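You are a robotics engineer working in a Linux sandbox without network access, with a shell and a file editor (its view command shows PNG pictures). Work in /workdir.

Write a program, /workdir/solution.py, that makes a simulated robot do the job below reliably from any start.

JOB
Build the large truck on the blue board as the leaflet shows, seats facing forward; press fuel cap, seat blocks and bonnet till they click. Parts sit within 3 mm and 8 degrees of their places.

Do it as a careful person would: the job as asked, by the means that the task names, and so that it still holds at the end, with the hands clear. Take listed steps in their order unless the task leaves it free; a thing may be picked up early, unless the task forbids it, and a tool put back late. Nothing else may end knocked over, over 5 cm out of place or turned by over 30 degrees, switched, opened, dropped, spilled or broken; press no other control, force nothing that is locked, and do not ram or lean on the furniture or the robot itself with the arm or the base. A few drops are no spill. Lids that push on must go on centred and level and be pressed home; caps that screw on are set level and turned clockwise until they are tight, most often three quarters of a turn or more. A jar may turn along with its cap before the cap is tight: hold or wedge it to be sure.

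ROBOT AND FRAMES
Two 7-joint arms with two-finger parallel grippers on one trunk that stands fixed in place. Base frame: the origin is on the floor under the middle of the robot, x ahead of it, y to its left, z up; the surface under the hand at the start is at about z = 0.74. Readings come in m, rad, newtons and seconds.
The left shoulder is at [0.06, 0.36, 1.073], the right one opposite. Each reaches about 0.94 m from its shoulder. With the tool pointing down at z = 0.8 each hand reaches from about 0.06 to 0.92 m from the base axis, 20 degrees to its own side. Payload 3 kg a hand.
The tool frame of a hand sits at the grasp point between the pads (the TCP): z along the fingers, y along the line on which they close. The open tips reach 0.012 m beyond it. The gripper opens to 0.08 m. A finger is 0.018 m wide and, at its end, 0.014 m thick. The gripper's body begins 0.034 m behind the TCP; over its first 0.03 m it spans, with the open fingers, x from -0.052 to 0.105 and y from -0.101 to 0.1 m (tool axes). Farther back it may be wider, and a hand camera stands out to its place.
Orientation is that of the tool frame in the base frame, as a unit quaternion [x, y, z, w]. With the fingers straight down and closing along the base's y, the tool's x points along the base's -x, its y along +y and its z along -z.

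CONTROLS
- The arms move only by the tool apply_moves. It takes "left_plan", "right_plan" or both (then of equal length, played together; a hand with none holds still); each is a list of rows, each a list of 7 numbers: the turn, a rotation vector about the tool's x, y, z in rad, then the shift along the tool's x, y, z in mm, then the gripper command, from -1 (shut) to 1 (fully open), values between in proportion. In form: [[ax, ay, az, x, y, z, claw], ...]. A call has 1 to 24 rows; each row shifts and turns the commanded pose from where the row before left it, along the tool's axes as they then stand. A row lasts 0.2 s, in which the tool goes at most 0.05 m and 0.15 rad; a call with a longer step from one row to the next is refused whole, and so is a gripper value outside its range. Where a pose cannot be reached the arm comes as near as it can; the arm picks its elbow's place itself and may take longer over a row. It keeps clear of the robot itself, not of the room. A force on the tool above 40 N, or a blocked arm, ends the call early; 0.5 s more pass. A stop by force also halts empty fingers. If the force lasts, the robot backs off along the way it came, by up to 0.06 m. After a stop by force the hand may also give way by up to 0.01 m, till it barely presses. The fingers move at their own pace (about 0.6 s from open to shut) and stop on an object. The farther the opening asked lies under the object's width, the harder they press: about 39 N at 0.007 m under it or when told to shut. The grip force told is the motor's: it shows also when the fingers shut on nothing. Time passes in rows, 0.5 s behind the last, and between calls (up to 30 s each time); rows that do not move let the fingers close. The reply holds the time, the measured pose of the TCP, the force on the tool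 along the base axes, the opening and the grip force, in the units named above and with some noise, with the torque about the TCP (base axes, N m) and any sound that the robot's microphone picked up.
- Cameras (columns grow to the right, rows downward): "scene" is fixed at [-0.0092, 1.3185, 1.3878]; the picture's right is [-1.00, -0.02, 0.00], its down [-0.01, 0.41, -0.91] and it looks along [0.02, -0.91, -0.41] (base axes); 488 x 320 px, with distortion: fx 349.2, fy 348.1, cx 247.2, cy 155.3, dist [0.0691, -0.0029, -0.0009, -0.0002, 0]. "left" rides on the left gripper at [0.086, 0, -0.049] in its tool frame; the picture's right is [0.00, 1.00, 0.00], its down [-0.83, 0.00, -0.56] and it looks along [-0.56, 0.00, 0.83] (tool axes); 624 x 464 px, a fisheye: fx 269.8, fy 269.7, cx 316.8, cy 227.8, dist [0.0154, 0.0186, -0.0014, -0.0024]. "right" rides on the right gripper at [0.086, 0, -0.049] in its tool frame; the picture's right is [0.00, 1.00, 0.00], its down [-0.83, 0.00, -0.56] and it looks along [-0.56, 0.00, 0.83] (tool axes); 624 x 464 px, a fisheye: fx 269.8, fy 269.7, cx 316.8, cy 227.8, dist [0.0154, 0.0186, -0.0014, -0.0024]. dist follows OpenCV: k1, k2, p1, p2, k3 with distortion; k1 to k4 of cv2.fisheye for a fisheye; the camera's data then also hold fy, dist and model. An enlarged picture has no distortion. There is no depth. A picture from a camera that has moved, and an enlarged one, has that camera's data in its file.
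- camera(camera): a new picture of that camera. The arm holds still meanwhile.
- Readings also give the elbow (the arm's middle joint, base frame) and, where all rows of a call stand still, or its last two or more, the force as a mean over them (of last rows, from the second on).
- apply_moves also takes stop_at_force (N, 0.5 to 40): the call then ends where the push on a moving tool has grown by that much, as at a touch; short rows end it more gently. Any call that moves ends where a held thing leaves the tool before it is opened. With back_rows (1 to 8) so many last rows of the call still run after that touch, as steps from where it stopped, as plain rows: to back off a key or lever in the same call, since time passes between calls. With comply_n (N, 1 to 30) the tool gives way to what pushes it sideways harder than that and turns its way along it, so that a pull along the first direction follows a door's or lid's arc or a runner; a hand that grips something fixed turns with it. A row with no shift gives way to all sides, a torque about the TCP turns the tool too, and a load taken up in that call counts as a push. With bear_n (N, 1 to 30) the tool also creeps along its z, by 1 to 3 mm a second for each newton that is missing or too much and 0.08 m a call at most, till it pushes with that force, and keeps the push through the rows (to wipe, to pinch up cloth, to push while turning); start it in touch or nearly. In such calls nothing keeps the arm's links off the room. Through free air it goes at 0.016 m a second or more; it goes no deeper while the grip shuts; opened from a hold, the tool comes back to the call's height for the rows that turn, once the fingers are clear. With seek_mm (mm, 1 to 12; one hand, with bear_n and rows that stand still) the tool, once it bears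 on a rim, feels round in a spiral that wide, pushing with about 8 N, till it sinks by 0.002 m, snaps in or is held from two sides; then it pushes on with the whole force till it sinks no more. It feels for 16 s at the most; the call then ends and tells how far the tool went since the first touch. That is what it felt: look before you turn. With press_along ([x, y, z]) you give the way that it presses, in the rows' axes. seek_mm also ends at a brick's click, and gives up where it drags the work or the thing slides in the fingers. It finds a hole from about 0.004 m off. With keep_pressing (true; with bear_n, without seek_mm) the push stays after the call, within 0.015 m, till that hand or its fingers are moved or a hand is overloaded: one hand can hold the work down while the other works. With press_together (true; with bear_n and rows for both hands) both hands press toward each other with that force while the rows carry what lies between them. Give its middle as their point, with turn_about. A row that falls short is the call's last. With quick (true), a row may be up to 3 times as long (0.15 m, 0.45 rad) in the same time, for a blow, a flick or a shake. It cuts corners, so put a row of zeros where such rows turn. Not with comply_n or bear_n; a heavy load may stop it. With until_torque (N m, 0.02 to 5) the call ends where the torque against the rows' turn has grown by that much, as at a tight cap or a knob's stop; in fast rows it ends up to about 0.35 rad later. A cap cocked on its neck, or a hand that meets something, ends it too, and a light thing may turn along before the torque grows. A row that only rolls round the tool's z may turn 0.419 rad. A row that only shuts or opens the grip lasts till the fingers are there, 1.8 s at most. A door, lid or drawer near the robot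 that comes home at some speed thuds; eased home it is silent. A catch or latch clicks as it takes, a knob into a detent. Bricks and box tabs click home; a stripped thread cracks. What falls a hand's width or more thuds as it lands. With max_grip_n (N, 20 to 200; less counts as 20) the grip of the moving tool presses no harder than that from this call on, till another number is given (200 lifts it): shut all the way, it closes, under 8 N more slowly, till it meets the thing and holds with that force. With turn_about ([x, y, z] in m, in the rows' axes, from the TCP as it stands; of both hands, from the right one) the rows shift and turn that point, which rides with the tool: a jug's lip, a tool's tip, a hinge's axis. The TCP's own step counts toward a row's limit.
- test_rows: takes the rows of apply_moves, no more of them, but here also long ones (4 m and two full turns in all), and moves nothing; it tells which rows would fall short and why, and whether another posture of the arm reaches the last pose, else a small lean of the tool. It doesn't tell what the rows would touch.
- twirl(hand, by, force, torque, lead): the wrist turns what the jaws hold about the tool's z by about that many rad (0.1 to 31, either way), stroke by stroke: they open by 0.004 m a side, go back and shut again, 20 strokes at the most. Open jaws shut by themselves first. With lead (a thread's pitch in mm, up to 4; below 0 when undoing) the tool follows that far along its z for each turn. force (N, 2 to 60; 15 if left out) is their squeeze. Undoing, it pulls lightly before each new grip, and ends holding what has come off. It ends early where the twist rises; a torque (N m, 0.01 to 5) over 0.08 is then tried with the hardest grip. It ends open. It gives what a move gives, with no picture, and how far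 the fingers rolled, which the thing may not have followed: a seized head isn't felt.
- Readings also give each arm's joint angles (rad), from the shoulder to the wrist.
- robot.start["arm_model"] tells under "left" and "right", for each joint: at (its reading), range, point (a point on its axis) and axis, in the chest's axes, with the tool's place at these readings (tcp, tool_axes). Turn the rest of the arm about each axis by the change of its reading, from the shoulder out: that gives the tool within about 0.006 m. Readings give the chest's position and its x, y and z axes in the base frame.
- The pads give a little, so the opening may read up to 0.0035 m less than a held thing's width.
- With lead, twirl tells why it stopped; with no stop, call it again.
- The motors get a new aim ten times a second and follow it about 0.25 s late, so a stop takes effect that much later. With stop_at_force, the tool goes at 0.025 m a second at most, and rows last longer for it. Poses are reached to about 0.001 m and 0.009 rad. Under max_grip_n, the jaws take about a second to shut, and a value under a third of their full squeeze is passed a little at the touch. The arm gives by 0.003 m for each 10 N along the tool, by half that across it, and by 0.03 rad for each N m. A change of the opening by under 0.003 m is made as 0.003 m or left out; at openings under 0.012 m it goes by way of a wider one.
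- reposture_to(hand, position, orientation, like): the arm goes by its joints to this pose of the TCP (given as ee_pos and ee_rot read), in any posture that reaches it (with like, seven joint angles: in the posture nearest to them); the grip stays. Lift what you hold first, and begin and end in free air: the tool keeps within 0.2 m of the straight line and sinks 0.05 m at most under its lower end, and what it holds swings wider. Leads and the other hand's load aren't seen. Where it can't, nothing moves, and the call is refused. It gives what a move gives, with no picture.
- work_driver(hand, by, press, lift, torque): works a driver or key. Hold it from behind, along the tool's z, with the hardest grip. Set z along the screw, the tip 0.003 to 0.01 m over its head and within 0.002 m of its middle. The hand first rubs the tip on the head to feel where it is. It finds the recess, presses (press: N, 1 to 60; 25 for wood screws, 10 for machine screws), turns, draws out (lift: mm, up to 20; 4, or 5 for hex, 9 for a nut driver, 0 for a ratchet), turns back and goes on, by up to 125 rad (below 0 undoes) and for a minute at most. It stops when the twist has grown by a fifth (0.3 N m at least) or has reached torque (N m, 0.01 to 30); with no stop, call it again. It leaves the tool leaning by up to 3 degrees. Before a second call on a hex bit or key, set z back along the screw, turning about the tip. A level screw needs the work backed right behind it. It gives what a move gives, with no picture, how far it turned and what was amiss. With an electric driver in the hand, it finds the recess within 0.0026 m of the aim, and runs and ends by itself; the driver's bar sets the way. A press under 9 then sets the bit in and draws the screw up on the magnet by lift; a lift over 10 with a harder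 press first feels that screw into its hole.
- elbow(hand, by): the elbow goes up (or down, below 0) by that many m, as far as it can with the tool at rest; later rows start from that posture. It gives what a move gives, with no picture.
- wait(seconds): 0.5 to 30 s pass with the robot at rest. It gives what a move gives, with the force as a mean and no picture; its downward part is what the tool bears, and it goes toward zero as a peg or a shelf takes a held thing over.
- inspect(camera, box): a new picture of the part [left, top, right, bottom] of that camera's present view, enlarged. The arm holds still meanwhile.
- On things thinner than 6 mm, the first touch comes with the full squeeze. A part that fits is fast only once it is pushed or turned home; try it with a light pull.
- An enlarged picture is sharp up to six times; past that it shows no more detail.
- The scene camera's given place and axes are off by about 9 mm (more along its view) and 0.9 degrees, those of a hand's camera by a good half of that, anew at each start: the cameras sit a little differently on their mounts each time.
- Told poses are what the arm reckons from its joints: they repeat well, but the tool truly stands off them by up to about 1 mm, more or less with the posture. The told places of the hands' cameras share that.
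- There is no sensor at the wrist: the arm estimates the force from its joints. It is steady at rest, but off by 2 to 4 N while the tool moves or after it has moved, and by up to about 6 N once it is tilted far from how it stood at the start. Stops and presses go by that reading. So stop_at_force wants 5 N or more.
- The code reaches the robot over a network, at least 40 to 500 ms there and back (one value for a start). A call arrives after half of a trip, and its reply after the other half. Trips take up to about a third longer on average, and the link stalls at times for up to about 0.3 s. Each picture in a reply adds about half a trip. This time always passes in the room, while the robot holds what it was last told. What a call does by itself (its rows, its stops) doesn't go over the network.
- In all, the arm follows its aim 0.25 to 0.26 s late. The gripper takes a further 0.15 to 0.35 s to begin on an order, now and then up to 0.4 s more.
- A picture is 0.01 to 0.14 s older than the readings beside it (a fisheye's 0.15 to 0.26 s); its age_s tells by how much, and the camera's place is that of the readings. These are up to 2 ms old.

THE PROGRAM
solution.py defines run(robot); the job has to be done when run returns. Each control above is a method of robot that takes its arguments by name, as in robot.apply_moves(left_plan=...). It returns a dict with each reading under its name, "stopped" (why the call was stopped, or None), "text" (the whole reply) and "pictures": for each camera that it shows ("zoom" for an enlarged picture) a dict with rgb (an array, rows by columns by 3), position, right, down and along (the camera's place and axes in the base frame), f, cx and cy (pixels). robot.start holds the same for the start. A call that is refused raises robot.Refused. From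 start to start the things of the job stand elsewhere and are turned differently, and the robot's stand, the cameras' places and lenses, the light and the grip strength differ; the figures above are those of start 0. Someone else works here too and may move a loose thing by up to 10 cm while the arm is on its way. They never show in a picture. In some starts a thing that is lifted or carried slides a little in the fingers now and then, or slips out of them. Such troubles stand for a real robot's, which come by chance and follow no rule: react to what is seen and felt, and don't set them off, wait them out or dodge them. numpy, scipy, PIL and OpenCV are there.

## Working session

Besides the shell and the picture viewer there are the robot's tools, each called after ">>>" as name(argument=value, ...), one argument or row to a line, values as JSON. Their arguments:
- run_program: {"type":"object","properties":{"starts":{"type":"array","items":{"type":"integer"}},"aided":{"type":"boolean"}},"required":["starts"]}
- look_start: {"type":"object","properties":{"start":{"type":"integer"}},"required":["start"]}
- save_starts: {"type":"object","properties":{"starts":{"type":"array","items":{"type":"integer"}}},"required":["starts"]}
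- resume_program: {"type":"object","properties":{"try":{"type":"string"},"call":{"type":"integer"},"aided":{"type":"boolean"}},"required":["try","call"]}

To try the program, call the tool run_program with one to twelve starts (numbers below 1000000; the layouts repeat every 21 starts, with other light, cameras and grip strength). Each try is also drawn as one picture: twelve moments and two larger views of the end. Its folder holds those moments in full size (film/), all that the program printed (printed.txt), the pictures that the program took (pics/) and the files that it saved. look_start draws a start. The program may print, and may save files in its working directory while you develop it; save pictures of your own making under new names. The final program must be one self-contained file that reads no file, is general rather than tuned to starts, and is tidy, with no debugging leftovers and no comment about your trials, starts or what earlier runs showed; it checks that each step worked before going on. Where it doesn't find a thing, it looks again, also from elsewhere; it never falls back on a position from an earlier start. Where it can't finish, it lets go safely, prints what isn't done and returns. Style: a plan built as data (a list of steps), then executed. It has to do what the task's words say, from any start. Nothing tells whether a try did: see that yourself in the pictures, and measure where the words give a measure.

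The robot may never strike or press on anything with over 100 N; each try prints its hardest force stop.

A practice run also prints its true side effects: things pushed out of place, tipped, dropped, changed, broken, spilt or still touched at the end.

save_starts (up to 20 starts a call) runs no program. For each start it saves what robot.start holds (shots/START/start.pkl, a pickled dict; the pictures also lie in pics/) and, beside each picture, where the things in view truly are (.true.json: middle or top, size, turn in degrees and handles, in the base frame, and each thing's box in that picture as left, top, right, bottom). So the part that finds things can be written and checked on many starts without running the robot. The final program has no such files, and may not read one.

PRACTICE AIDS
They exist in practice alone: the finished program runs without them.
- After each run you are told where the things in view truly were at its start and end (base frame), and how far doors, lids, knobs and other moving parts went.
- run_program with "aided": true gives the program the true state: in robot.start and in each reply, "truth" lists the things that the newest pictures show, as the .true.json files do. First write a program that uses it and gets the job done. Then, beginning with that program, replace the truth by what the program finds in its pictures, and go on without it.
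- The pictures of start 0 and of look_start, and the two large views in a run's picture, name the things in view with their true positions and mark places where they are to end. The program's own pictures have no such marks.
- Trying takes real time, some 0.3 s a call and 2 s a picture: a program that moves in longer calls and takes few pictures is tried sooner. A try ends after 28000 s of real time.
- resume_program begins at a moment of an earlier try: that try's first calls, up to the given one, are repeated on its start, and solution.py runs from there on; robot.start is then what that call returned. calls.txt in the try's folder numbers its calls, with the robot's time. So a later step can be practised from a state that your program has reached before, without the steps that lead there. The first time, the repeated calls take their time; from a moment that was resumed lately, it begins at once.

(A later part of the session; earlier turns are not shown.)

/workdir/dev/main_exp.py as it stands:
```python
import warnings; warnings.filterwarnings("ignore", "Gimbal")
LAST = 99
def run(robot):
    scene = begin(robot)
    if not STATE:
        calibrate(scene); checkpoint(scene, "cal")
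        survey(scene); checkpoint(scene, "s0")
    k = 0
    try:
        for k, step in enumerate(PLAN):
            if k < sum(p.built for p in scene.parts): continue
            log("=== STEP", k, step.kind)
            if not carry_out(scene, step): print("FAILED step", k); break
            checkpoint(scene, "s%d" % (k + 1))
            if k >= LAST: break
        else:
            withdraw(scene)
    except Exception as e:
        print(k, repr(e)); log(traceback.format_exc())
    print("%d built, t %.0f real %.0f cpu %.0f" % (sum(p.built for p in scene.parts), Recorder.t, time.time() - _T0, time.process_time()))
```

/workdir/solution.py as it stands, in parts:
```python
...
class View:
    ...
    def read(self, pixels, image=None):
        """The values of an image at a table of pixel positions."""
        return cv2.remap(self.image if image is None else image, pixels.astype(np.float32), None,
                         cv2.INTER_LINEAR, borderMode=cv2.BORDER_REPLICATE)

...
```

```bash
cd /workdir; cat src/a_geometry.py src/b_models.py
```

```text
"""Builds the large truck with two arms and their hand cameras.

Every part has a solid model that is fitted to the edges in the pictures. Grasps are chosen
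against a height map of the scene, parts that lie the wrong way up are passed from hand to hand,
and every part is lined up over its place by sight, lowered by feel and checked by sight.
"""
import functools
import itertools
from dataclasses import dataclass

import cv2
import numpy as np
from scipy.optimize import least_squares
from scipy.spatial import ConvexHull
from scipy.spatial.transform import Rotation

MM = 0.001
UP = np.array([0.0, 0.0, 1.0])
SIDES = (1, -1)


class Trouble(Exception):
    """A step did not work out."""


# A view or a height map with nothing usable in it can also make the numerical code give up.
SETBACKS = (Trouble, ValueError, LookupError, TypeError, cv2.error)


# ---------------------------------------------------------------- poses

def frame(position=(0, 0, 0), rotation=np.eye(3)):
    """A pose, or a stack of poses, as 4 x 4 matrices."""
    stack = np.broadcast_shapes(np.shape(position)[:-1], np.shape(rotation)[:-2])
    pose = np.zeros((*stack, 4, 4))
    pose[..., :3, :3], pose[..., :3, 3], pose[..., 3, 3] = rotation, position, 1.0
    return pose


def at(x=0.0, y=0.0, z=0.0, yaw=0.0, pitch=0.0, roll=0.0):
    """A pose given in millimetres and degrees."""
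    turn = Rotation.from_euler("ZYX", [yaw, pitch, roll], degrees=True)
    return frame(np.array([x, y, z]) * MM, turn.as_matrix())


def inverse(pose):
    back = np.swapaxes(pose[..., :3, :3], -1, -2)
    return frame(-(back @ pose[..., :3, 3:])[..., 0], back)


def moved(pose, points):
    return points @ np.swapaxes(pose[..., :3, :3], -1, -2) + (
        pose[:3, 3] if pose.ndim == 2 else pose[..., None, :3, 3])


def shifted(pose, offset):
    return frame(pose[..., :3, 3] + offset, pose[..., :3, :3])


def nudge(step, about):
    """The motion that turns by step[3:] about a point and then shifts by step[:3]."""
    rotation = cv2.Rodrigues(np.asarray(step[3:], float))[0]
    return frame(about - rotation @ about + step[:3], rotation)


def turn_vector(rotation):
    return Rotation.from_matrix(rotation).as_rotvec()


def turn_matrix(vector):
    return Rotation.from_rotvec(vector).as_matrix()


def difference(pose, reference):
    """The shift and turn, in outer axes, that bring the reference to the pose."""
    turn = pose[..., :3, :3] @ np.swapaxes(reference[..., :3, :3], -1, -2)
    return np.concatenate([pose[..., :3, 3] - reference[..., :3, 3], turn_vector(turn)], -1)


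def nearest_angle(angle, reference):
    """The same angle, counted within half a turn of a reference."""
    return reference + (angle - reference + np.pi) % (2 * np.pi) - np.pi


def norm(vectors):
    return np.linalg.norm(vectors, axis=-1)


def unit(vectors):
    return vectors / np.maximum(norm(vectors), 1e-12)[..., None]


# ---------------------------------------------------------------- solid models

class Solid:
    """A convex body, given by its corners in millimetres."""

    def __init__(self, corners, pose=None):
        self.corners = np.asarray(corners, float) * MM
        if pose is not None:
            self.corners = moved(pose, self.corners)
        planes = []
        for plane in ConvexHull(self.corners).equations:
            if not any(np.abs(plane - known).max() < 1e-5 for known in planes):
                planes.append(plane)
        self.planes = np.array(planes)

    def heights(self, points):
        """How far the points lie above the plane of each face."""
        return points @ self.planes[:, :3].T + self.planes[:, 3]

    def edges(self):
        on_face = np.abs(self.heights(self.corners)) < 1e-7
        shared = on_face.T.astype(int) @ on_face
        for i, j in zip(*np.nonzero(np.triu(shared >= 2, 1))):
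            ends = self.corners[on_face[:, i] & on_face[:, j]]
            along = ends @ np.cross(self.planes[i, :3], self.planes[j, :3])
            yield ends[along.argmin()], ends[along.argmax()], self.planes[i, :3], self.planes[j, :3]

    def skin(self, spacing):
        """Points spread over the faces, with the normals there."""
        for plane, height in zip(self.planes, self.heights(self.corners).T):
            face = self.corners[np.abs(height) < 1e-7]
            middle = face.mean(0)
            first = unit(np.cross(plane[:3], np.eye(3)[np.abs(plane[:3]).argmin()]))
            axes = np.array([first, np.cross(plane[:3], first)])
            reach = np.floor(np.abs((face - middle) @ axes.T).max(0) / spacing)
            grid = np.meshgrid(*[np.arange(-n, n + 1) * spacing for n in reach])
            points = middle + np.stack(grid, -1).reshape(-1, 2) @ axes
            points = points[self.heights(points).max(1) < 1e-7]
            yield np.hstack([points, np.tile(plane[:3], (len(points), 1))])


def span(extent):
    """An interval, given by its ends or by its half width."""
    return (-extent, extent) if np.isscalar(extent) else tuple(sorted(extent))


def box(x, y, z, bevel=0.0, pose=None):
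    spans = np.array([span(x), span(y), span(z)], float)
    corners = np.array(list(itertools.product(*spans)))
    inward = np.sign(spans.mean(1) - corners) * bevel
    return Solid(np.vstack([corners + inward * (1 - axis) for axis in np.eye(3)]), pose)


def layers(*levels, pose=None):
    """The hull of level rectangles, each given as (x extent, y extent, z)."""
    return Solid([(a, b, z) for x, y, z in levels for a in span(x) for b in span(y)], pose)


def lathe(*rings, pose=None, sides=24):
    """The hull of level circles, each given as (radius, z)."""
    angles = np.arange(sides) * 2 * np.pi / sides
    return Solid([(r * np.cos(a), r * np.sin(a), z) for r, z in rings for a in angles], pose)


def pierced(x, y, z, holes, pose=None):
    """A box with upright rectangular holes right through it, as a list of boxes."""
    holes = [(span(a), span(b)) for a, b in holes]
    cuts = sorted({*span(x), *(end for hole, _ in holes for end in hole)})
    pieces = []
    for strip in zip(cuts, cuts[1:]):
        gaps = [end for a, b in holes if a[0] < np.mean(strip) < a[1] for end in b]
        ends = sorted([*span(y), *gaps])
        pieces += [box(strip, side, z, pose=pose) for side in zip(ends[::2], ends[1::2])]
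    return pieces


def outline(corners, normal, closed=True):
    """Edges that are drawn on a face; corners in millimetres."""
    corners, normal = np.asarray(corners, float) * MM, np.asarray(normal, float)
    ends = np.roll(corners, -1, 0)
    return [(a, b, normal, normal) for a, b in list(zip(corners, ends))[:None if closed else -1]]


def circle(radius, z, up=1):
    angles = np.arange(24) * np.pi / 12
    return outline([(radius * np.cos(a), radius * np.sin(a), z) for a in angles], (0, 0, up))


class Shape:
    """A union of solids, with sample points on its edges and on its faces."""

    def __init__(self, solids, marks=(), spacing=2.0, colour=None):
        self.solids, self.colour = solids, colour
        self.planes = np.vstack([solid.planes for solid in solids])
        self.starts = np.cumsum([0] + [len(solid.planes) for solid in solids[:-1]])
        self.corners = np.vstack([solid.corners for solid in solids])
        self.low, self.high = self.corners.min(0), self.corners.max(0)
        self.centre = (self.low + self.high) / 2
        self.radius = norm(self.corners - self.centre).max()
        samples = self.sample([e for solid in solids for e in solid.edges()], spacing * MM)
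        samples = samples[self.is_crease(samples)]
        if marks:
            samples = np.vstack([samples, self.sample(marks, spacing * MM)])
        self.points, self.tangents, self.side_a, self.side_b = np.split(samples, 4, axis=1)
        bend = (self.side_a * self.side_b).sum(1)
        self.drawn = bend > 0.9999
        self.rounded = (bend > 0.9) & ~self.drawn
        skin = np.vstack([face for solid in solids for face in solid.skin(1.5 * spacing * MM)])
        skin = skin[self.distance(skin[:, :3] + 0.2 * MM * skin[:, 3:]) > 0]
        self.skin, self.skin_normals = skin[:, :3], skin[:, 3:]
        self.hull_points = np.vstack([self.corners[ConvexHull(self.corners).vertices], self.points[::3]])

    @staticmethod
    def sample(edges, spacing):
        rows = []
        for start, end, side_a, side_b in edges:
            count = max(1, round(norm(end - start) / spacing))
            rows += [np.r_[start + (end - start) * (k + 0.5) / count, unit(end - start), side_a, side_b]
                     for k in range(count)]
        return np.array(rows)

    def is_crease(self, samples):
        """Tells true edges of the union from seams and from edges that lie inside it."""
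        point, _, side_a, side_b = np.split(samples, 4, axis=1)
        cosine = (side_a * side_b).sum(1, keepdims=True)
        beyond_a, beyond_b = unit(side_a - cosine * side_b), unit(side_b - cosine * side_a)
        probes = (beyond_a - 0.1 * side_b, beyond_b - 0.1 * side_a, side_a + side_b)
        a, b, outside = (self.distance(point + 0.05 * MM * probe) < 0 for probe in probes)
        return np.where(outside, a ^ b, ~a & ~b)

    def distance(self, points):
        """Roughly how far the points lie outside the shape; negative inside it."""
        heights = points @ self.planes[:, :3].T + self.planes[:, 3]
        return np.maximum.reduceat(heights, self.starts, axis=-1).min(-1)

    def edges_facing(self, eye, among=True):
        """The numbers of the edge samples that show from a point."""
        sight = unit(eye - self.points)
        facing_a, facing_b = (sight * self.side_a).sum(1), (sight * self.side_b).sum(1)
        shows = np.where(self.rounded, facing_a * facing_b <= 0, np.maximum(facing_a, facing_b) > 0.03)
        index = np.flatnonzero(shows & (np.abs((sight * self.tangents).sum(1)) < 0.95) & among)
        return index[self.drawn[index] | ~self.hides(self.points[index] + 0.3 * MM * sight[index], eye, -0.03 * MM)]

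    def raster(self, pose):
        """The underside and top over whole millimetres of the level plane, and their first cell."""
        corners = moved(pose, self.corners)[:, :2] / MM
        first = np.floor(corners.min(0)).astype(int)
        under = np.full(np.ceil(corners.max(0)).astype(int) - first + 1, np.inf)
        top = -under
        for solid in self.solids:
            corners = moved(pose, solid.corners)[:, :2] / MM
            low, high = np.floor(corners.min(0)).astype(int), np.ceil(corners.max(0)).astype(int) + 1
            planes = solid.planes @ inverse(pose)
            rise = np.where(np.abs(planes[:, 2]) < 1e-6, 1e-6, planes[:, 2])
            xs, ys = (np.arange(a, b)[:, None] * MM for a, b in zip(low, high))
            levels = -((xs * planes[:, 0])[:, None] + ys * planes[:, 1] + planes[:, 3] - 1e-5) / rise
            lower, upper = levels[..., rise < 0].max(-1), levels[..., rise > 0].min(-1)
            window = tuple(slice(a, b) for a, b in zip(low - first, high - first))
            under[window] = np.minimum(under[window], np.where(lower <= upper, lower, np.inf))
            top[window] = np.maximum(top[window], np.where(lower <= upper, upper, -np.inf))
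        return under, top, first

    def hides(self, points, eye, margin):
        """Whether the shape, grown by a margin, stands between the points and the eye."""
        sight = eye - points
        nearest = np.clip(((self.centre - points) * sight).sum(1) / (sight * sight).sum(1), 0, 1)
        hidden = norm(points + nearest[:, None] * sight - self.centre) < self.radius + abs(margin)
        if hidden.any():
            planes = self.planes.astype(np.float32)
            near = points[hidden].astype(np.float32) @ planes[:, :3].T + (planes[:, 3] - margin)
            fall = near - (planes[:, :3] @ eye.astype(np.float32) + (planes[:, 3] - margin))
            crossing = near / np.where(np.abs(fall) < 1e-9, np.float32(1e-9), fall)
            enters = np.maximum.reduceat(np.where(fall > -1e-9, crossing, 0), self.starts, axis=1)
            leaves = np.minimum.reduceat(np.where(fall > -1e-9, 1, crossing), self.starts, axis=1)
            hidden[hidden] = (np.maximum(enters, 0) < np.minimum(leaves, 1)).any(1)
        return hidden


# ---------------------------------------------------------------- the kit
# Sizes are in millimetres. The truck's frame lies on the board under the truck's middle,
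# with x toward its front and y to its left.

POCKETS = [(x, y) for x in (-38.0, 10.0) for y in (28.0, -28.0)]
DOORWAYS = [(x, y) for y in (57.5, -57.5) for x in (-28.0, 28.0)]
DOOR_STANDS = [(x, y) for x in (-245.0, -355.0) for y in (20.0, 85.0)]
SEAT_STANDS = [(x, -145.0) for x in (-140.0, -75.0, -10.0, 55.0)]
JAMBS = ((52.7, 55.2), (59.8, 62))
TABLE_LEVEL, TABLE_EDGE = -5.0, -226.0


def around(centre, half):
    return centre - half, centre + half


def truck_shape():
    pockets = [(around(x, 14.2), around(y, 15.2)) for x, y in POCKETS] + [((43.8, 58.2), 42.2)]
    solids = [box(60.4, 62, (20, 32)), *pierced(60.4, 55.2, (32, 37), pockets),
              box((71.6, 144.7), 40.6, (25, 44)), *pierced((71.6, 144.7), 40.6, (44, 66), [((71.6, 140.7), 36.9)]),
              *pierced((79.1, 132.8), 21.9, (44, 51), [((83.7, 128.2), 17.25)]),
              box((-144.7, -71.6), 40.6, (25, 54)),
              *pierced((-144.7, -71.6), 40.6, (54, 66), [((-140.7, -71.6), 36.9)]),
              lathe((5, 53), (5, 67), (3.8, 70), pose=at(-107)),
              lathe((4.5, 66), (4.5, 71), (3.7, 72.5), pose=at(-88, -51))]
    for end in SIDES:
        solids += pierced((60.4 * end, 71.6 * end), 62, (48, 66), [((63.8 * end, 68.3 * end), 52.1)])
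        solids += [box((60.4 * end, 71.6 * end), 62, (20, 48)), box((144.7 * end, 151 * end), 58, (22, 30))]
        for side in SIDES:
            solids += [box((71.6 * end, 144.7 * end), (40.6 * side, 62 * side), (58, 66)),
                       lathe((27, -10), (27, 10), pose=at(107 * end, 51 * side, 27, roll=90)),
                       box((53.3 * end, 60.4 * end), (55.2 * side, 59.8 * side), (32, 62))]
            solids += [box((49.3 * end, 60.4 * end), (a * side, b * side), (37, 62)) for a, b in JAMBS]
    for side in SIDES:
        solids += [box(60.4, (59.8 * side, 62 * side), (32, 37)), box(2.8, (55.2 * side, 59.8 * side), (32, 62))]
        solids += [box(6.8, (a * side, b * side), (37, 62)) for a, b in JAMBS]
    return Shape(solids, spacing=3.0)


def stands_shape():
    solids = []
    for x, y in SEAT_STANDS:
        solids += pierced(18, 15, (0, 10), [(3.4, 7.4)], at(x, y))
    for x, y in DOOR_STANDS:
        solids += pierced(30, 7, (0, 10), [(25.6, 2.2)], at(x, y))
    for x in (-300.0, -377.0):
        solids += pierced(7, 57, (0, 10), [(2.4, 52.2)], at(x, -110))
    solids += pierced(12, 47, (0, 10), [(7.2, 42.2)], at(-230, -110))
    return Shape(solids, spacing=3.0)


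BOARD_X, BOARD_Y = (-430.0, 430.0), (-200.0, 130.0)
TRUCK = truck_shape()
STANDS = stands_shape()
BOARD = Shape([box(BOARD_X, BOARD_Y, (TABLE_LEVEL, 0))], spacing=12.0)
LEAFLET = Shape([layers((212, (-3, 175), 0), (212, (145, 175), 265))], spacing=20.0)
LEAFLET_ZONE = Shape([layers((700, (155, 500), TABLE_LEVEL), (700, (305, 500), 262))], spacing=100.0)


def panel_shape(facing, windows):
    """A panel whose wings point along x times facing."""
    solids = [box(2, 52, (0, 58))]
    for side in SIDES:
        solids += [box(2, (52 * side, 60 * side), (16, 58)),
                   box((2 * facing, 11 * facing), (55 * side, 60 * side), (16, 58))]
    marks = [edge for side in SIDES for y, z in windows for edge in window(2 * side, y, z, side)]
    return Shape(solids, marks, colour="wood")


def window(x, y, z, side, swap=False):
    """The straight parts of a rounded window frame on an upright face."""
    (y0, y1), (z0, z1) = span(y), span(z)
    lines = [[(x, y0 + 4, level), (x, y1 - 4, level)] for level in (z0, z1)]
    lines += [[(x, edge, z0 + 4), (x, edge, z1 - 4)] for edge in (y0, y1)]
    order = [1, 0, 2] if swap else [0, 1, 2]
    return [edge for line in lines
            for edge in outline(np.array(line)[:, order], np.array([side, 0, 0])[order], closed=False)]


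SHAPES = {
    "door": Shape([box(25, 2, (0, 72))], colour="wood",
                  marks=[edge for side in SIDES for edge in window(2 * side, 18.8, (41, 66), side, swap=True)]),
    "back panel": panel_shape(1, [(20, (35, 50.5))]),
    "windscreen": panel_shape(-1, [((3, 47), (24, 52)), ((-47, -3), (24, 52))]),
    "seat": Shape([box(15, 16, (0, 8.8), bevel=2), box((-15, -8), 16, (8.8, 36.8), bevel=2),
                   box((-14.6, -8.8), 8, (36.8, 44.8), bevel=1.7), box(3, 7, (-9.1, 0))],
                  spacing=1.5, colour="green"),
    "fuel cap": Shape([lathe((8.4, 0), (8.4, 12.8), (7.3, 14))], circle(4.8, 0, -1), 1.5, "red"),
    "spare tyre": Shape([lathe((26.6, 0), (26.6, 20))], colour="grey",
                        marks=circle(14.5, 19) + circle(14.5, 1, -1)),
    "dashboard": Shape([layers((6, 41, 0), (7, 42, 1), (7, 42, 26.2)), box((-9, 7), 44, (26.2, 42.3), bevel=2),
                        lathe((11.6, -0.5), (11.6, 0.5), pose=at(-15.5, 28, 42.2, pitch=-65))], colour="grey"),
    "engine": Shape([box(22, 17, (0, 13.3)), lathe((7.5, 13.3), (7.5, 18.5))]
                    + [box(20.2, (8 * side, 16.3 * side), (12, 18.4), bevel=1.5) for side in SIDES], colour="grey"),
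    "roof": Shape([layers((72, 64, 0), (72, 64, 7.8), (68, 60, 10.2)), lathe((20, 10.2), (20, 22.2))],
                  spacing=3.0, colour="wood"),
    "bonnet": Shape([box(34, 36.5, (0, 6.5)), layers((34.6, 44, 6.5), (34.6, 44, 8.3), (32, 41.4, 10.7)),
                     box(20, 15, (9, 21), bevel=1.5)], colour="wood"),
    "seat block": Shape([layers((12.8, 13.8, 0), (14, 15, 1.2), (14, 15, 9)),
                         *pierced(14, 15, (9, 17.7), [(3.3, 7.3)])], spacing=1.5, colour="wood"),
}
COUNTS = {kind: 4 if kind in ("seat block", "seat", "door") else 1 for kind in SHAPES}
STAND_POSES = {"door": [at(x, y) for x, y in DOOR_STANDS],
               "back panel": [at(-300, -110)], "windscreen": [at(-377, -110)]}
QUARTER_TURNS = Rotation.create_group("O").as_matrix()
LEANS = np.array([at(pitch=tilt) for tilt in (0, -4.5, 4.5)])
SPINS = [at(yaw=yaw) for yaw in range(0, 360, 15)]
SYMMETRIES = {kind: np.array(SPINS[::12] if kind in ("seat block", "engine", "bonnet", "door", "roof") else SPINS[:1])
              for kind in SHAPES}
SYMMETRIES["fuel cap"] = np.array(SPINS)
SYMMETRIES["spare tyre"] = np.array(SPINS + [spin @ at(z=20, roll=180) for spin in SPINS])


def apart(kind, pose, other):
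    """How far a part's corners would have to move between two poses that may differ by a symmetry."""
    corners = np.array(list(itertools.product(*zip(SHAPES[kind].low, SHAPES[kind].high))))
    return norm(moved(pose @ SYMMETRIES[kind], corners) - moved(other, corners)).max(1).min()
```

```bash
cd /workdir; cat src/i_skills.py
```

```text
# ---------------------------------------------------------------- taking a part

def stand_of(scene, part):
    """The upright pose of a part that is in its stand, else None."""
    stands = [scene.site @ pose for pose in STAND_POSES.get(part.kind, ())]
    return next((stand for stand in stands if apart(part.kind, stand, part.pose) < 9 * MM), None)


def refit(scene, part, views):
    """Brings a lying part's pose up to date; it counts as lost if the newest view should show it and does not.

    A part in its stand is taken to be upright: the fingers right it, and only then does it slide out.
    """
    if len(visible_edges(views[-1], part.shape, part.pose, scene.obstacles(part))) < 0.1 * len(part.shape.points):
        log("HIDDEN", part.kind)  #dev
        return
    stand = stand_of(scene, part)
    result = best_fit(scene, views[-1:], part, [part.pose] if stand is None else stand @ LEANS)
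    log("refit", part.kind, result.score, result.pose is not None and difference(result.pose, part.pose) * 1e3)  #dev
    if result.score < FAIR_FIT:
        part.lose(part.centre)
        raise Trouble(f"the {part.kind} was not where it had been")
    if len(views) > 1 and stand is None:
        result = fit(views, part.shape, part.pose, scene.obstacles(part), 2.5 * MM, slack=(4 * MM, 0.2))
        log("  joint", result.score, difference(result.pose, part.pose) * 1e3, rep(inverse(scene.site) @ result.pose))  #dev
    part.pose = result.pose
    stand = stand_of(scene, part)
    part.pose = result.pose if stand is None else stand


def tell_way_up(scene, part, views):
    """Tries a part on its other sides, which may look much alike, and keeps the pose that explains most."""
    shape, starts = part.shape, [part.pose]
    for turn in QUARTER_TURNS:
        pose = part.pose @ frame(shape.centre - turn @ shape.centre, turn)
        bottom, new_bottom = (moved(each, shape.corners)[:, 2].min() for each in (part.pose, pose))
        pose = shifted(pose, (bottom - new_bottom) * UP)
        if all(apart(part.kind, pose, other) > 3 * MM for other in starts):
            starts.append(pose)
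    fits = [fit(views, shape, pose, scene.obstacles(part), 3 * MM, (3 * MM, 0.15)) for pose in starts]
    explained = np.array([(result.score - FAIR_FIT) * result.count for result in fits])
    if explained.max() > 1.1 * max(0, explained[0]) + 5:
        log("OTHER WAY UP", part.kind, explained, rep(inverse(scene.site) @ fits[explained.argmax()].pose))  #dev
        part.pose = fits[explained.argmax()].pose


def measure(scene, part):
    """Looks at a lying part, from two sides unless it is in its stand, and returns the views."""
    views = [close_look(scene, part)]
    refit(scene, part, views)
    if stand_of(scene, part) is None:
        views.append(close_look(scene, part, unit(views[0].eye - part.centre)))
        tell_way_up(scene, part, views)
        refit(scene, part, views)
    return views


def close_on(grip, part, pose):
    """Goes in from the stand-off and shuts the fingers on a part at a pose."""
    arm, goal = grip.arm, pose @ grip.grasp
    arm.feel(goal, force=10, step=5 * MM, via=backed(goal, STANDOFF - 4 * MM))
    if arm.is_at(goal, 2.5 * MM):
        arm.shut_on(grip.width)
        slip = difference(inverse(goal) @ arm.pose, np.eye(4)) * [1, 0, 1, 0, 1, 0]
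        log("closed", arm.opening * 1e3, grip.width * 1e3, slip * 1e3, arm.reading("grip_force"))  #dev
        if arm.grips(grip.width) and arm.opening < grip.width + grip.extra + 2.5 * MM:
            arm.load, arm.width, part.pose = part, grip.width, None
            arm.hold = inverse(grip.grasp @ nudge(slip, np.zeros(3)))
            return
        arm.open_to(grip.gape)
    arm.misses.append(goal)
    arm.glide(backed(arm.pose, STANDOFF))
    raise Trouble(f"the {arm.hand} hand did not get hold of the {part.kind}")


def let_go(arm, gap=RELEASE_GAP):
    """Opens the fingers a little and draws them back."""
    arm.open_to(max(NARROWEST, max(arm.width, arm.opening) + gap))
    arm.load = arm.hold = None
    arm.feel(backed(arm.pose, 15 * MM), force=15, step=5 * MM)
    arm.glide(backed(arm.pose, STANDOFF - 15 * MM))


def draw_up(arm, height):
    """Lifts a held part by feel. If it sticks it is set back and let go, so that nothing is lifted with it."""
    part, start = arm.load, arm.pose
    stopped = height > MM and arm.feel(shifted(start, height * UP), force=min(18, 9 + 2 * part.failures), step=3 * MM)
    if not arm.grips(arm.width):
        raise Trouble(f"the {part.kind} slipped out of the fingers")
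    if stopped:
        arm.feel(start, step=2 * MM)
        part.pose = arm.load_pose
        let_go(arm)
        raise Trouble(f"the {part.kind} stuck")


def pick_up(scene, grip, part, views):
    arm = grip.arm
    arm.open_to(grip.gape)
    scene.travel(arm, backed(part.pose @ grip.grasp, STANDOFF))
    refit(scene, part, [*views, scene.look(arm, part.centre, field_for(part))])
    close_on(grip, part, part.pose)
    draw_up(arm, scene.way_up(arm))


def put_down(scene, arm):
    """Lays what a hand holds on a free spot of the board."""
    part, place = arm.load, free_place(scene, arm)
    if place is None:
        raise Trouble(f"there is no free spot for the {part.kind}")
    log("put down", part.kind, rep(inverse(scene.site) @ place))  #dev
    scene.travel(arm, shifted(place, 12 * MM * UP) @ inverse(arm.hold))
    arm.feel(shifted(place, -6 * MM * UP) @ inverse(arm.hold), step=2.5 * MM)
    part.pose = arm.load_pose
    let_go(arm, 2 * APPROACH_GAP)
    scene.rise_clear(arm)


def push(scene, part, arm, first, last):
    """Slides a part along with the shut fingertips, and finds it again."""
    log("push", part.kind, arm.hand, rep(inverse(scene.site) @ first), difference(last, first)[:3] * 1e3)  #dev
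    arm.open_to(0)
    scene.travel(arm, first)
    arm.feel(last, step=4 * MM)
    part.pose = shifted(part.pose, arm.pose[:3, 3] - first[:3, 3])
    arm.glide(shifted(arm.pose, 6 * MM * unit(first[:3, 3] - last[:3, 3])), settle=0)
    scene.rise_clear(arm)
    point, part.pose = part.centre, None
    search_near(scene, point)


def make_room(scene, part, views):
    """Lifts a part that is hard to get at into the open; else moves a neighbour away, or pushes the part out."""
    grip = any_grip(scene, part)
    if grip is not None:
        log("aside", part.kind, grip.arm.hand, grip.width * 1e3, grip.extra * 1e3, rep(grip.grasp).round())  #dev
        pick_up(scene, grip, part, views)
        put_down(scene, grip.arm)
        return
    neighbours = [other for other in scene.lying() if other is not part and not other.built
                  and norm(other.centre - part.centre) < other.shape.radius + 0.12
                  and stand_of(scene, other) is None and any_grip(scene, other)]
    neighbours.sort(key=lambda other: norm(other.centre - part.centre))
    in_the_way = [other for other in neighbours if any_grip(scene, part, other)]
    way_out = None if in_the_way else best_push(scene, part)
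    if way_out is not None:
        push(scene, part, *way_out)
    elif neighbours:
        neighbour = (in_the_way + neighbours)[0]
        make_room(scene, neighbour, measure(scene, neighbour))
    else:
        raise Trouble(f"there is no way to grasp the {part.kind}")


# ---------------------------------------------------------------- a part in the hand

HOLD_SPREAD = np.array([1.0 * MM, 0.5 * MM, 1.0 * MM, 0.012, 0.03, 0.012])
SLIDES = np.array([at(x, 0, z, pitch=pitch) for pitch in (0, -9, 9, -20, 20)
                   for x, z in ((0, 0), (0, 4), (0, 8), (0, -4), (4, 0), (-4, 0), (5, 5), (-5, 5))])


def fit_load(scene, arm, views):
    """Learns from views how the part sits in the fingers, searching wider if it seems to have slid."""
    part, axes = arm.load, np.kron(np.eye(2), arm.pose[:3, :3])
    obstacles, slack = scene.obstacles(part), axes / HOLD_SPREAD ** 2 @ axes.T
    result = fit(views, part.shape, arm.load_pose, obstacles, 3 * MM, slack)
    log("load", part.kind, result.score, result.count, difference(inverse(arm.pose) @ result.pose, arm.hold) * 1e3)  #dev
    if result.score < 0.3 or apart(part.kind, result.pose, arm.load_pose) > 2.5 * MM:
        starts = arm.pose @ SLIDES @ arm.hold
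        slid = max((fit(views, part.shape, start, obstacles, 4 * MM, slack / 9) for start in starts),
                   key=lambda other: other.score)
        log("  slid?", slid.score, slid.count, difference(inverse(arm.pose) @ slid.pose, arm.hold) * 1e3)  #dev
        result = slid if slid.score > 1.1 * result.score else result
    if result.score > 0.7 * FAIR_FIT:
        arm.hold = inverse(arm.pose) @ result.pose


def post_observer(scene, arm, unlike=None):
    """Puts the free hand's camera where it sees the held part from the side; tells whether that worked."""
    shape, pose, relief = arm.load.shape, arm.load_pose, scene.relief()
    points, centre = moved(pose, shape.points[::max(1, len(shape.points) // 60)]), moved(pose, shape.centre)

    def rate(eyes):
        shows, sight = relief.shows(points, eyes), unit(eyes - centre)
        for body, place in arm.bodies():
            near, far = moved(inverse(place), points), moved(inverse(place), eyes)
            shows &= ~np.array([body.hides(near, eye, 0.0) for eye in far])
        same = 0 if unlike is None else 6 * np.maximum(0, sight @ unlike - 0.6) / 0.4
        return 8 * (1 - shows.mean(1)) + 5 * (1 - np.abs(sight @ arm.pose[:3, 1])) + same

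    try:
        scene.take_vantage([arm.other], centre, 0.27, rate)
    except Trouble:
        return False
    return True


def views_of(scene, arm, part, pose, observed):
    """Views of a part from a hand and from the observing hand, both true to the truck."""
    centre = moved(pose, part.shape.centre)
    views = [scene.look(arm.other, centre, field_for(part) + 0.02)] if observed else []
    truck, own = scene.truck, scene.look(arm, centre, field_for(part))
    for view in views:
        view.pose = scene.truck @ inverse(truck) @ view.pose
        view.blockers = arm.other.blockers()
    return [*views, own]


def pass_over(scene, move):
    """Hands the part from the first grip to the second."""
    (giver, taker), part = move.grips, move.part
    taker.arm.open_to(taker.gape)
    scene.travel(giver.arm, move.meeting @ inverse(giver.arm.hold))
    scene.travel(taker.arm, backed(giver.arm.load_pose @ taker.grasp, RUN_UP), gaps=[10 * MM])
    taker.arm.glide(backed(giver.arm.load_pose @ taker.grasp, STANDOFF + 0.01))
    views = views_of(scene, taker.arm, part, giver.arm.load_pose, observed=True)
    fit_load(scene, giver.arm, views)
    result = fit(views[-1:], part.shape, giver.arm.load_pose, [], 2 * MM, slack=(MM, 0.004))
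    log("pass", result.score, result.count, difference(result.pose, giver.arm.load_pose) * 1e3)  #dev
    held = Grip(giver.arm, inverse(giver.arm.hold), giver.width)
    has_slid = apart(part.kind, giver.arm.hold, inverse(giver.grasp)) > 2.5 * MM
    if has_slid and not share_part(held, taker.grasp[None], np.array([taker.width])):
        taker.arm.glide(backed(taker.arm.pose, 0.06))
        raise Trouble(f"the {part.kind} slid in the fingers")
    close_on(taker, part, result.pose)
    let_go(giver.arm)
    giver.arm.glide(backed(giver.arm.pose, 0.06))


# ---------------------------------------------------------------- fitting a part

MISFITS = np.array([at(), at(z=3), at(z=6), *(at(z=3, pitch=9 * side) for side in SIDES),
                    *(at(z=3, roll=9 * side) for side in SIDES)])


def clear_height(scene, arm, target, margin):
    """How high over its target a held part and the fingers are clear of everything, by a margin in millimetres."""
    heights, skin = np.arange(0, 0.1, MM), moved(arm.hold, arm.load.shape.skin)
    tools = shifted(target @ inverse(arm.hold), heights[:, None] * UP)
    points = moved(tools, np.vstack([scene.hand_points(arm), skin]))
    return heights[np.argmax(scene.relief().room(points) >= margin)]


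class Insertion:
    """Brings a held part into its place, which is given in the truck's frame."""

    def __init__(self, scene, arm, place, clicks):
        self.scene, self.arm, self.part, self.place, self.clicks = scene, arm, arm.load, place, clicks
        self.first_hold, self.observed = arm.hold, False
        self.clear, mouth = (clear_height(scene, arm, self.target, margin) for margin in (4, 1))
        self.entry = mouth + 3 * MM if mouth < self.clear - 15 * MM else self.clear

    @property
    def target(self):
        return self.scene.truck @ self.place

    @property
    def height(self):
        return self.arm.load_pose[2, 3] - self.target[2, 3]

    def tool(self, height):
        return shifted(self.target, height * UP) @ inverse(self.arm.hold)

    def sight(self):
        arm = self.arm
        fit_load(self.scene, arm, views_of(self.scene, arm, self.part, arm.load_pose, self.observed))
        log("line up", difference(arm.load_pose, self.target) * 1e3)  #dev
        if apart(self.part.kind, arm.hold, self.first_hold) > 4 * MM:
            if np.isinf(stance_costs(self.scene.relief(), self.tool(MM)[None], np.array([arm.width + RELEASE_GAP]))):
                raise Trouble(f"the {self.part.kind} slid in the fingers")

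    def line_up(self, height):
        """Looks and corrects while coming down, so that the joints do not reverse before the part enters."""
        for _ in range(3):
            self.arm.feel(self.tool(height), via=self.tool(height + 6 * MM))
            self.sight()
            if self.arm.is_at(self.tool(height), 1.6 * MM):
                return
            self.arm.glide(self.tool(max(self.height, height + 10 * MM)), settle=0)

    def is_in(self):
        log("height", difference(self.arm.load_pose, self.target) * 1e3, self.arm.reading("force"))  #dev
        return self.height < 3.5 * MM or self.arm.has_clicked() if self.clicks else self.height < 2.5 * MM

    def lower(self, may_seek):
        """Comes down until the part touches; tells whether it has gone in."""
        arm = self.arm
        arm.feel(self.tool(-5 * MM), force=6, step=1.5 * MM, via=self.tool(self.entry - 1.5 * MM))
        if not self.is_in():
            arm.feel(shifted(arm.pose, -(self.height + 5 * MM) * UP), force=11, step=MM)
        if may_seek and not self.is_in():
            arm.seek(9)
            arm.ease_off()
        return self.is_in()

    def run(self):
        """Puts the part in, and presses it if it has to click; tells whether it has clicked."""
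        scene, arm = self.scene, self.arm
        scene.travel(arm, self.tool(self.clear + 10 * MM))
        arm.sounds.clear()
        for attempt in range(4):
            if attempt != 1:
                unlike = unit(arm.other.pose[:3, 3] - arm.pose[:3, 3]) if attempt else None
                self.observed = post_observer(scene, arm, unlike)
            self.sight()
            for height in sorted({self.clear, self.entry}, reverse=True):
                self.line_up(height)
            if self.lower(may_seek=attempt > 0):
                return self.clicks and press(arm)
            draw_up(arm, self.clear + 10 * MM - self.height)
        raise Trouble(f"the {self.part.kind} did not go in")


def press(arm):
    """Presses down slowly, harder each time, until something clicks or slides; tells whether it clicked."""
    start = arm.pose[2, 3]
    for force in (18, 27):
        if not arm.has_clicked() and arm.pose[2, 3] > start - 5 * MM:
            arm.feel(shifted(arm.pose, -(7 * MM + 1.4 * GIVE * force) * UP), force, step=0.8 * MM)
            arm.ease_off()
    return arm.has_clicked()


def press_on_top(scene, part):
    """Presses a part home with the shut fingertips; tells whether it clicked."""
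    top = moved(part.pose, np.r_[0, 0, part.shape.high[2]]) + TIP * UP
    rotations = np.array([pointing(yaw, pitch) for yaw in range(0, 360, 30) for pitch in (0, -15, 15)])
    poses, relief = frame(top, rotations), scene.relief(part)
    stance = stance_costs(relief, poses, np.zeros(len(poses)))
    costs = np.array([stance + reach_costs(scene, relief, arm, poses) for arm in scene.arms])
    if np.isinf(costs.min()):
        return False
    arm, pose = scene.arms[costs.argmin() // len(poses)], poses[costs.argmin() % len(poses)]
    arm.open_to(0)
    scene.travel(arm, shifted(pose, 10 * MM * UP))
    arm.sounds.clear()
    arm.feel(shifted(pose, -8 * MM * UP), step=2 * MM)
    clicked = press(arm)
    scene.rise_clear(arm)
    return clicked


def place_like(scene, step, pose):
    """Of the equally good ways to fill a step's place, the one that is turned most like a pose."""
    places = step.place @ SYMMETRIES[step.kind]
    return places[norm(difference(scene.truck @ places, pose)[:, 3:]).argmin()]


def is_in_place(scene, step, pose):
    """Whether a pose is that of a step's place, or just short of its click."""
    targets, centre = scene.truck @ step.place @ SYMMETRIES[step.kind], SHAPES[step.kind].centre
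    offset, turn = moved(pose, centre) - moved(targets[0], centre), norm(difference(targets, pose)[:, 3:]).min()
    if step.kind in ("fuel cap", "spare tyre"):
        turn = np.arccos(min(1.0, np.abs(targets[:, :3, 2] @ pose[:3, 2]).max()))
    return norm(offset * [1, 1, 0.55 if step.clicks else 1]) < 2.5 * MM and turn < np.radians(6)


def confirm(scene, part, step, views=None):
    """Makes sure by sight that a part sits in its place. In doubt it looks again from two good sides."""
    for views in [views] * bool(views) + [None]:
        if views is None:
            views = [close_look(scene, part)]
            views.append(close_look(scene, part, unit(views[0].eye - part.centre)))
        target = scene.truck @ place_like(scene, step, part.pose)
        right = best_fit(scene, views, part, [target], 1.5 * MM, (MM, 0.02))
        other = best_fit(scene, views, part, [part.pose, *(target @ MISFITS)], 3 * MM)
        result = other if other.score > 1.15 * right.score else right
        log("CHECK", part.kind, right.score, other.score, result.count, result.pose is not None and difference(result.pose, target) * 1e3)  #dev
        if result.score > 0.75 * FAIR_FIT and is_in_place(scene, step, result.pose):
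            part.pose = result.pose
            return
    if result.score < 0.75 * FAIR_FIT:
        part.lose(part.centre)
        raise Trouble(f"the {part.kind} did not stay in its place")
    part.pose = result.pose
    raise Trouble(f"the {part.kind} sits badly")


def deliver(scene, move, step):
    """Fits a part that has been picked up, lets go of it and makes sure that it has clicked or sits right."""
    part, arm = move.part, move.grips[-1].arm
    if move.meeting is not None:
        pass_over(scene, move)
    insertion = Insertion(scene, arm, place_like(scene, step, move.target), step.clicks)
    clicked = insertion.run()
    part.pose = insertion.target if clicked else arm.load_pose
    part.built = clicked
    let_go(arm)
    views = None if clicked else views_of(scene, arm, part, part.pose, insertion.observed)
    scene.rise_clear(arm)
    if not clicked:
        confirm(scene, part, step, views)
        if step.clicks and not press_on_top(scene, part):
            raise Trouble(f"the {part.kind} did not click")
    part.pose, part.built = insertion.target, True
```

```bash
cd /workdir; cat src/j_plan.py src/f_setup.py
```

```text
# ---------------------------------------------------------------- the plan

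@dataclass(eq=False)
class Step:
    """One part to be fitted, with its place in the truck's frame."""
    kind: str
    place: np.ndarray
    clicks: bool = False


PLAN = [
    Step("fuel cap", at(-88, -51, 66), clicks=True),
    *(Step("seat block", at(x, y, 32), clicks=True) for x, y in POCKETS),
    Step("dashboard", at(51, 0, 32)),
    *(Step("seat", at(x, y, 50)) for x, y in POCKETS),
    Step("engine", at(106, 0, 46)),
    Step("bonnet", at(106.1, 0, 60.5), clicks=True),
    Step("back panel", at(-66.05, 0, 48)),
    Step("windscreen", at(66.05, 0, 48)),
    *(Step("door", at(x, y, 32)) for x, y in DOORWAYS),
    Step("roof", at(0, 0, 100.6)),
    Step("spare tyre", at(-107, 0, 54)),
]
MOST_ATTEMPTS = 12


def fetch(scene, step):
    """Picks up a part for a step and returns the move that will take it to its place."""
    for _ in range(4):
        targets = scene.truck @ step.place @ SYMMETRIES[step.kind]
        parts = [part for part in scene.lying(step.kind) if not part.built]
        if not parts:
            raise Trouble(f"no {step.kind} is to be seen")
        parts.sort(key=lambda part: (norm(part.centre - targets[0, :3, 3]) > 0.06, part.failures, -part.centre[2]))
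        part = scene.current = next((part for part in parts[:-1] if best_move(scene, part, targets)), parts[-1])
        views = measure(scene, part)
        move = best_move(scene, part, targets)
        if move is not None and part.failures % 3 < 2:
            log("move", move.cost, [(g.arm.hand, round(g.width * 1e3), rep(g.grasp).round()) for g in move.grips])  #dev
            pick_up(scene, move.grips[0], part, views)
            return move
        make_room(scene, part, views)
        part.failures += part.failures % 3 == 2
    raise Trouble(f"there is no way to bring the {step.kind} to its place")


def next_move(scene, step):
    """Goes on with a part that is still in a hand if that makes sense; else fetches one."""
    for arm in scene.arms:
        if arm.load:
            move = None
            if arm.load.kind == step.kind and arm.load.failures < (5 if step.kind in STAND_POSES else 2):
                move = onward_move(scene, arm, scene.truck @ step.place @ SYMMETRIES[step.kind])
            if move is not None:
                return move
            put_down(scene, arm)
    return fetch(scene, step)


def regain(scene):
    """After trouble: finds out what the hands still hold, frees them and looks for what is lost."""
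    for arm in scene.arms:
        arm.ease_off()
        if arm.load and not arm.grips(arm.width):
            if arm.other.load is not arm.load:
                arm.load.lose(arm.pose[:3, 3])
            arm.load = arm.hold = None
    if not scene.free_arms():
        let_go(scene.arms[0])
    for arm in sorted(scene.arms, key=lambda arm: -arm.pose[2, 3]):
        if arm.load:
            draw_up(arm, scene.way_up(arm))
        else:
            scene.rise_clear(arm)
    for part in scene.lost():
        if part.last_seen is not None and part.pose is None:
            point, part.last_seen = part.last_seen, None
            search_near(scene, point)


def turns_out_done(scene, step):
    """Whether a part is in the step's place already, although the last attempt seemed to fail."""
    for part in scene.lying(step.kind):
        if is_in_place(scene, step, part.pose):
            if not part.built and not step.clicks:
                confirm(scene, part, step)
                part.built = True
            return part.built
    return False


def carry_out(scene, step):
    """Tries a step until it has worked; tells whether it has."""
    for arm in scene.arms:
        arm.misses.clear()
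    for attempt in range(MOST_ATTEMPTS):
        try:
            if attempt:
                regain(scene)
            if attempt in (1, 4) and any(part.kind == step.kind for part in scene.lost()):
                survey(scene)
            if not turns_out_done(scene, step):
                deliver(scene, next_move(scene, step), step)
            return True
        except SETBACKS as trouble:
            print(f"{step.kind}: {trouble}")
            log("Trouble", trouble, traceback.format_exc() if "refused" in str(trouble) or not isinstance(trouble, Trouble) else "")  #dev
            if scene.current is not None:
                scene.current.failures += 1
    return False


def withdraw(scene):
    """Lays down whatever is still held and takes both hands out of the way."""
    for action in (put_down, Scene.rise_clear, Scene.park):
        for arm in scene.arms:
            try:
                if arm.load or action is not put_down:
                    action(scene, arm)
            except SETBACKS as trouble:
                print(f"withdrawing: {trouble}")


def run(robot):
    scene, remaining = Scene(robot), list(PLAN)
    try:
        calibrate(scene)
        survey(scene)
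    except SETBACKS as trouble:
        print(f"Nothing is built: {trouble}")
        return
    while remaining and carry_out(scene, remaining[0]):
        remaining.pop(0)
    withdraw(scene)
    print("Not done: " + ", ".join(step.kind for step in remaining) if remaining else "The truck is built.")


# ---------------------------------------------------------------- finding the board and trimming the cameras

NOMINAL_BOARD_HEIGHT = 0.745


def board_rim(margin):
    """Points all round the board, a margin in millimetres outside its edge, in the truck's frame."""
    (x0, x1), (y0, y1) = BOARD_X, BOARD_Y
    points = [(x, y, 0) for x in np.linspace(x0 + 15, x1 - 15, 40) for y in (y0 - margin, y1 + margin)]
    points += [(x, y, 0) for y in np.linspace(y0 + 15, y1 - 15, 30) for x in (x0 - margin, x1 + margin)]
    return np.array(points) * MM


def find_board(scene):
    """Finds the site roughly, as the place where the blue ends all round."""
    for reach, height in ((0.42, 1.12), (0.34, 1.2), (0.5, 1.2)):
        for arm in scene.arms:
            goal = frame((reach, 0.27 * arm.side, height), pointing(0, 15))
            raised = shifted(arm.pose, 0.03 * UP)
            arm.follow(arm.line(arm.pose, raised) + arm.line(raised, goal) + [goal] * 2)
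        pictures = [arm.robot.camera(camera=arm.hand)["pictures"][arm.hand] for arm in scene.arms]

        def contrast(sites, margin):
            total = 0
            for arm, picture in zip(scene.arms, pictures):
                colour = cv2.GaussianBlur(np.log(picture["rgb"].astype(np.float32) + 10), (0, 0), 1)
                blue = np.clip((colour[..., 2] - colour[..., 0] - 0.1) / 0.35, 0, 1)
                rims = (arm.fisheye(moved(sites, board_rim(side * margin)), camera_pose(picture)) for side in SIDES)
                outer, inner = (cv2.remap(blue, rim.astype(np.float32), None, cv2.INTER_LINEAR) for rim in rims)
                total = total + (inner * (1 - outer)).mean(1) / 2
            return total

        site = at(550, 0, NOMINAL_BOARD_HEIGHT / MM, yaw=-90)
        for step, count in ((12, 27), (2, 10)):
            grid = np.arange(-count, count + 1) * step * MM
            sites = shifted(site, np.array([(x, y, 0) for x in grid for y in grid]))
            scores = contrast(sites, max(step, 6))
            site = sites[scores.argmax()]
        if scores.max() > 0.15:
            return site
    raise Trouble("the blue board was not found")


def lock_on(view, site):
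    """Registers a view of the truck whose pose may be a centimetre or two off; returns how well it fits."""
    start, results = view.pose, [(0.0, view.pose)]
    for shift in likely_shifts(view, site, [], 18 * MM):
        view.pose = shifted(start, -shift)
        results.append((register(view, site, site, [], 5 * MM, (0.01, 0.02), view.eye).score, view.pose))
    score, view.pose = max(results, key=lambda result: result[0])
    return score


def wood_colour(view, site):
    """The colour that the truck's top has in a view, without its brightness."""
    points = moved(site, TRUCK.skin[(TRUCK.skin_normals[:, 2] > 0.99) & (TRUCK.skin[:, 2] > 60 * MM)])
    colour = np.median(view.read(view.project(points[view.sees(points, [])])[0][None])[0], 0)
    return colour - colour.mean()


def calibrate(scene):
    """Looks at the truck from several sides to learn the site and how the cameras sit on the hands."""
    scene.site = scene.truck = find_board(scene)
    sightings, centre = [], moved(scene.site, np.array([0, 0, 0.04]))
    for number, arm in enumerate(scene.arms):
        scene.park(arm.other)
        colours = []
        for yaw, pitch in ((20, -15), (-30, 25), (-100, -15), (-165, 15), (-120, 5), (-60, 0), (0, 0)):
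            rotation = pointing(yaw * arm.side, pitch)
            pose = arm.camera_at(centre - 0.27 * rotation @ unit(np.array([-0.42, 0, 1])), rotation)
            if len(colours) >= 4 or arm.solve(pose[None])[1][0] > 2.5:
                continue
            try:
                scene.travel(arm, pose)
            except Trouble:
                continue
            view = arm.picture(moved(scene.site, TRUCK.corners))
            told = view.pose
            if lock_on(view, scene.site) > 0.2:
                sightings.append((number, told, view.pose))
                colours.append(wood_colour(view, scene.site))
        if len(colours) < 2:
            raise Trouble(f"the {arm.hand} camera does not make out the truck")
        arm.white = np.median(colours, 0)

    def corrections(values):
        mounts = [nudge(values[k:k + 6], np.zeros(3)) for k in (0, 6)]
        return mounts, nudge(np.r_[values[12:15], 0, 0, values[15]], centre)

    def misfit(values):
        mounts, site = corrections(values)
        misses = [difference(site @ seen, told @ mounts[number]) for number, told, seen in sightings]
        spreads = np.tile(np.repeat([5 * MM, 0.01], 3), 2)
        return np.r_[np.ravel(misses / np.repeat([0.7 * MM, 0.002], 3)), values[:12] / spreads]

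    mounts, site = corrections(least_squares(misfit, np.zeros(16), loss="soft_l1").x)
    scene.site = scene.truck = site @ scene.site
    for arm, mount in zip(scene.arms, mounts):
        arm.mount_error = mount
```

```bash
cd /workdir; python3 dev/build.py dev/main_exp.py; python3 -c "import ast;ast.parse(open('solution.py').read())"; wc -l solution.py
```

```text
2547 lines
2547 solution.py
```

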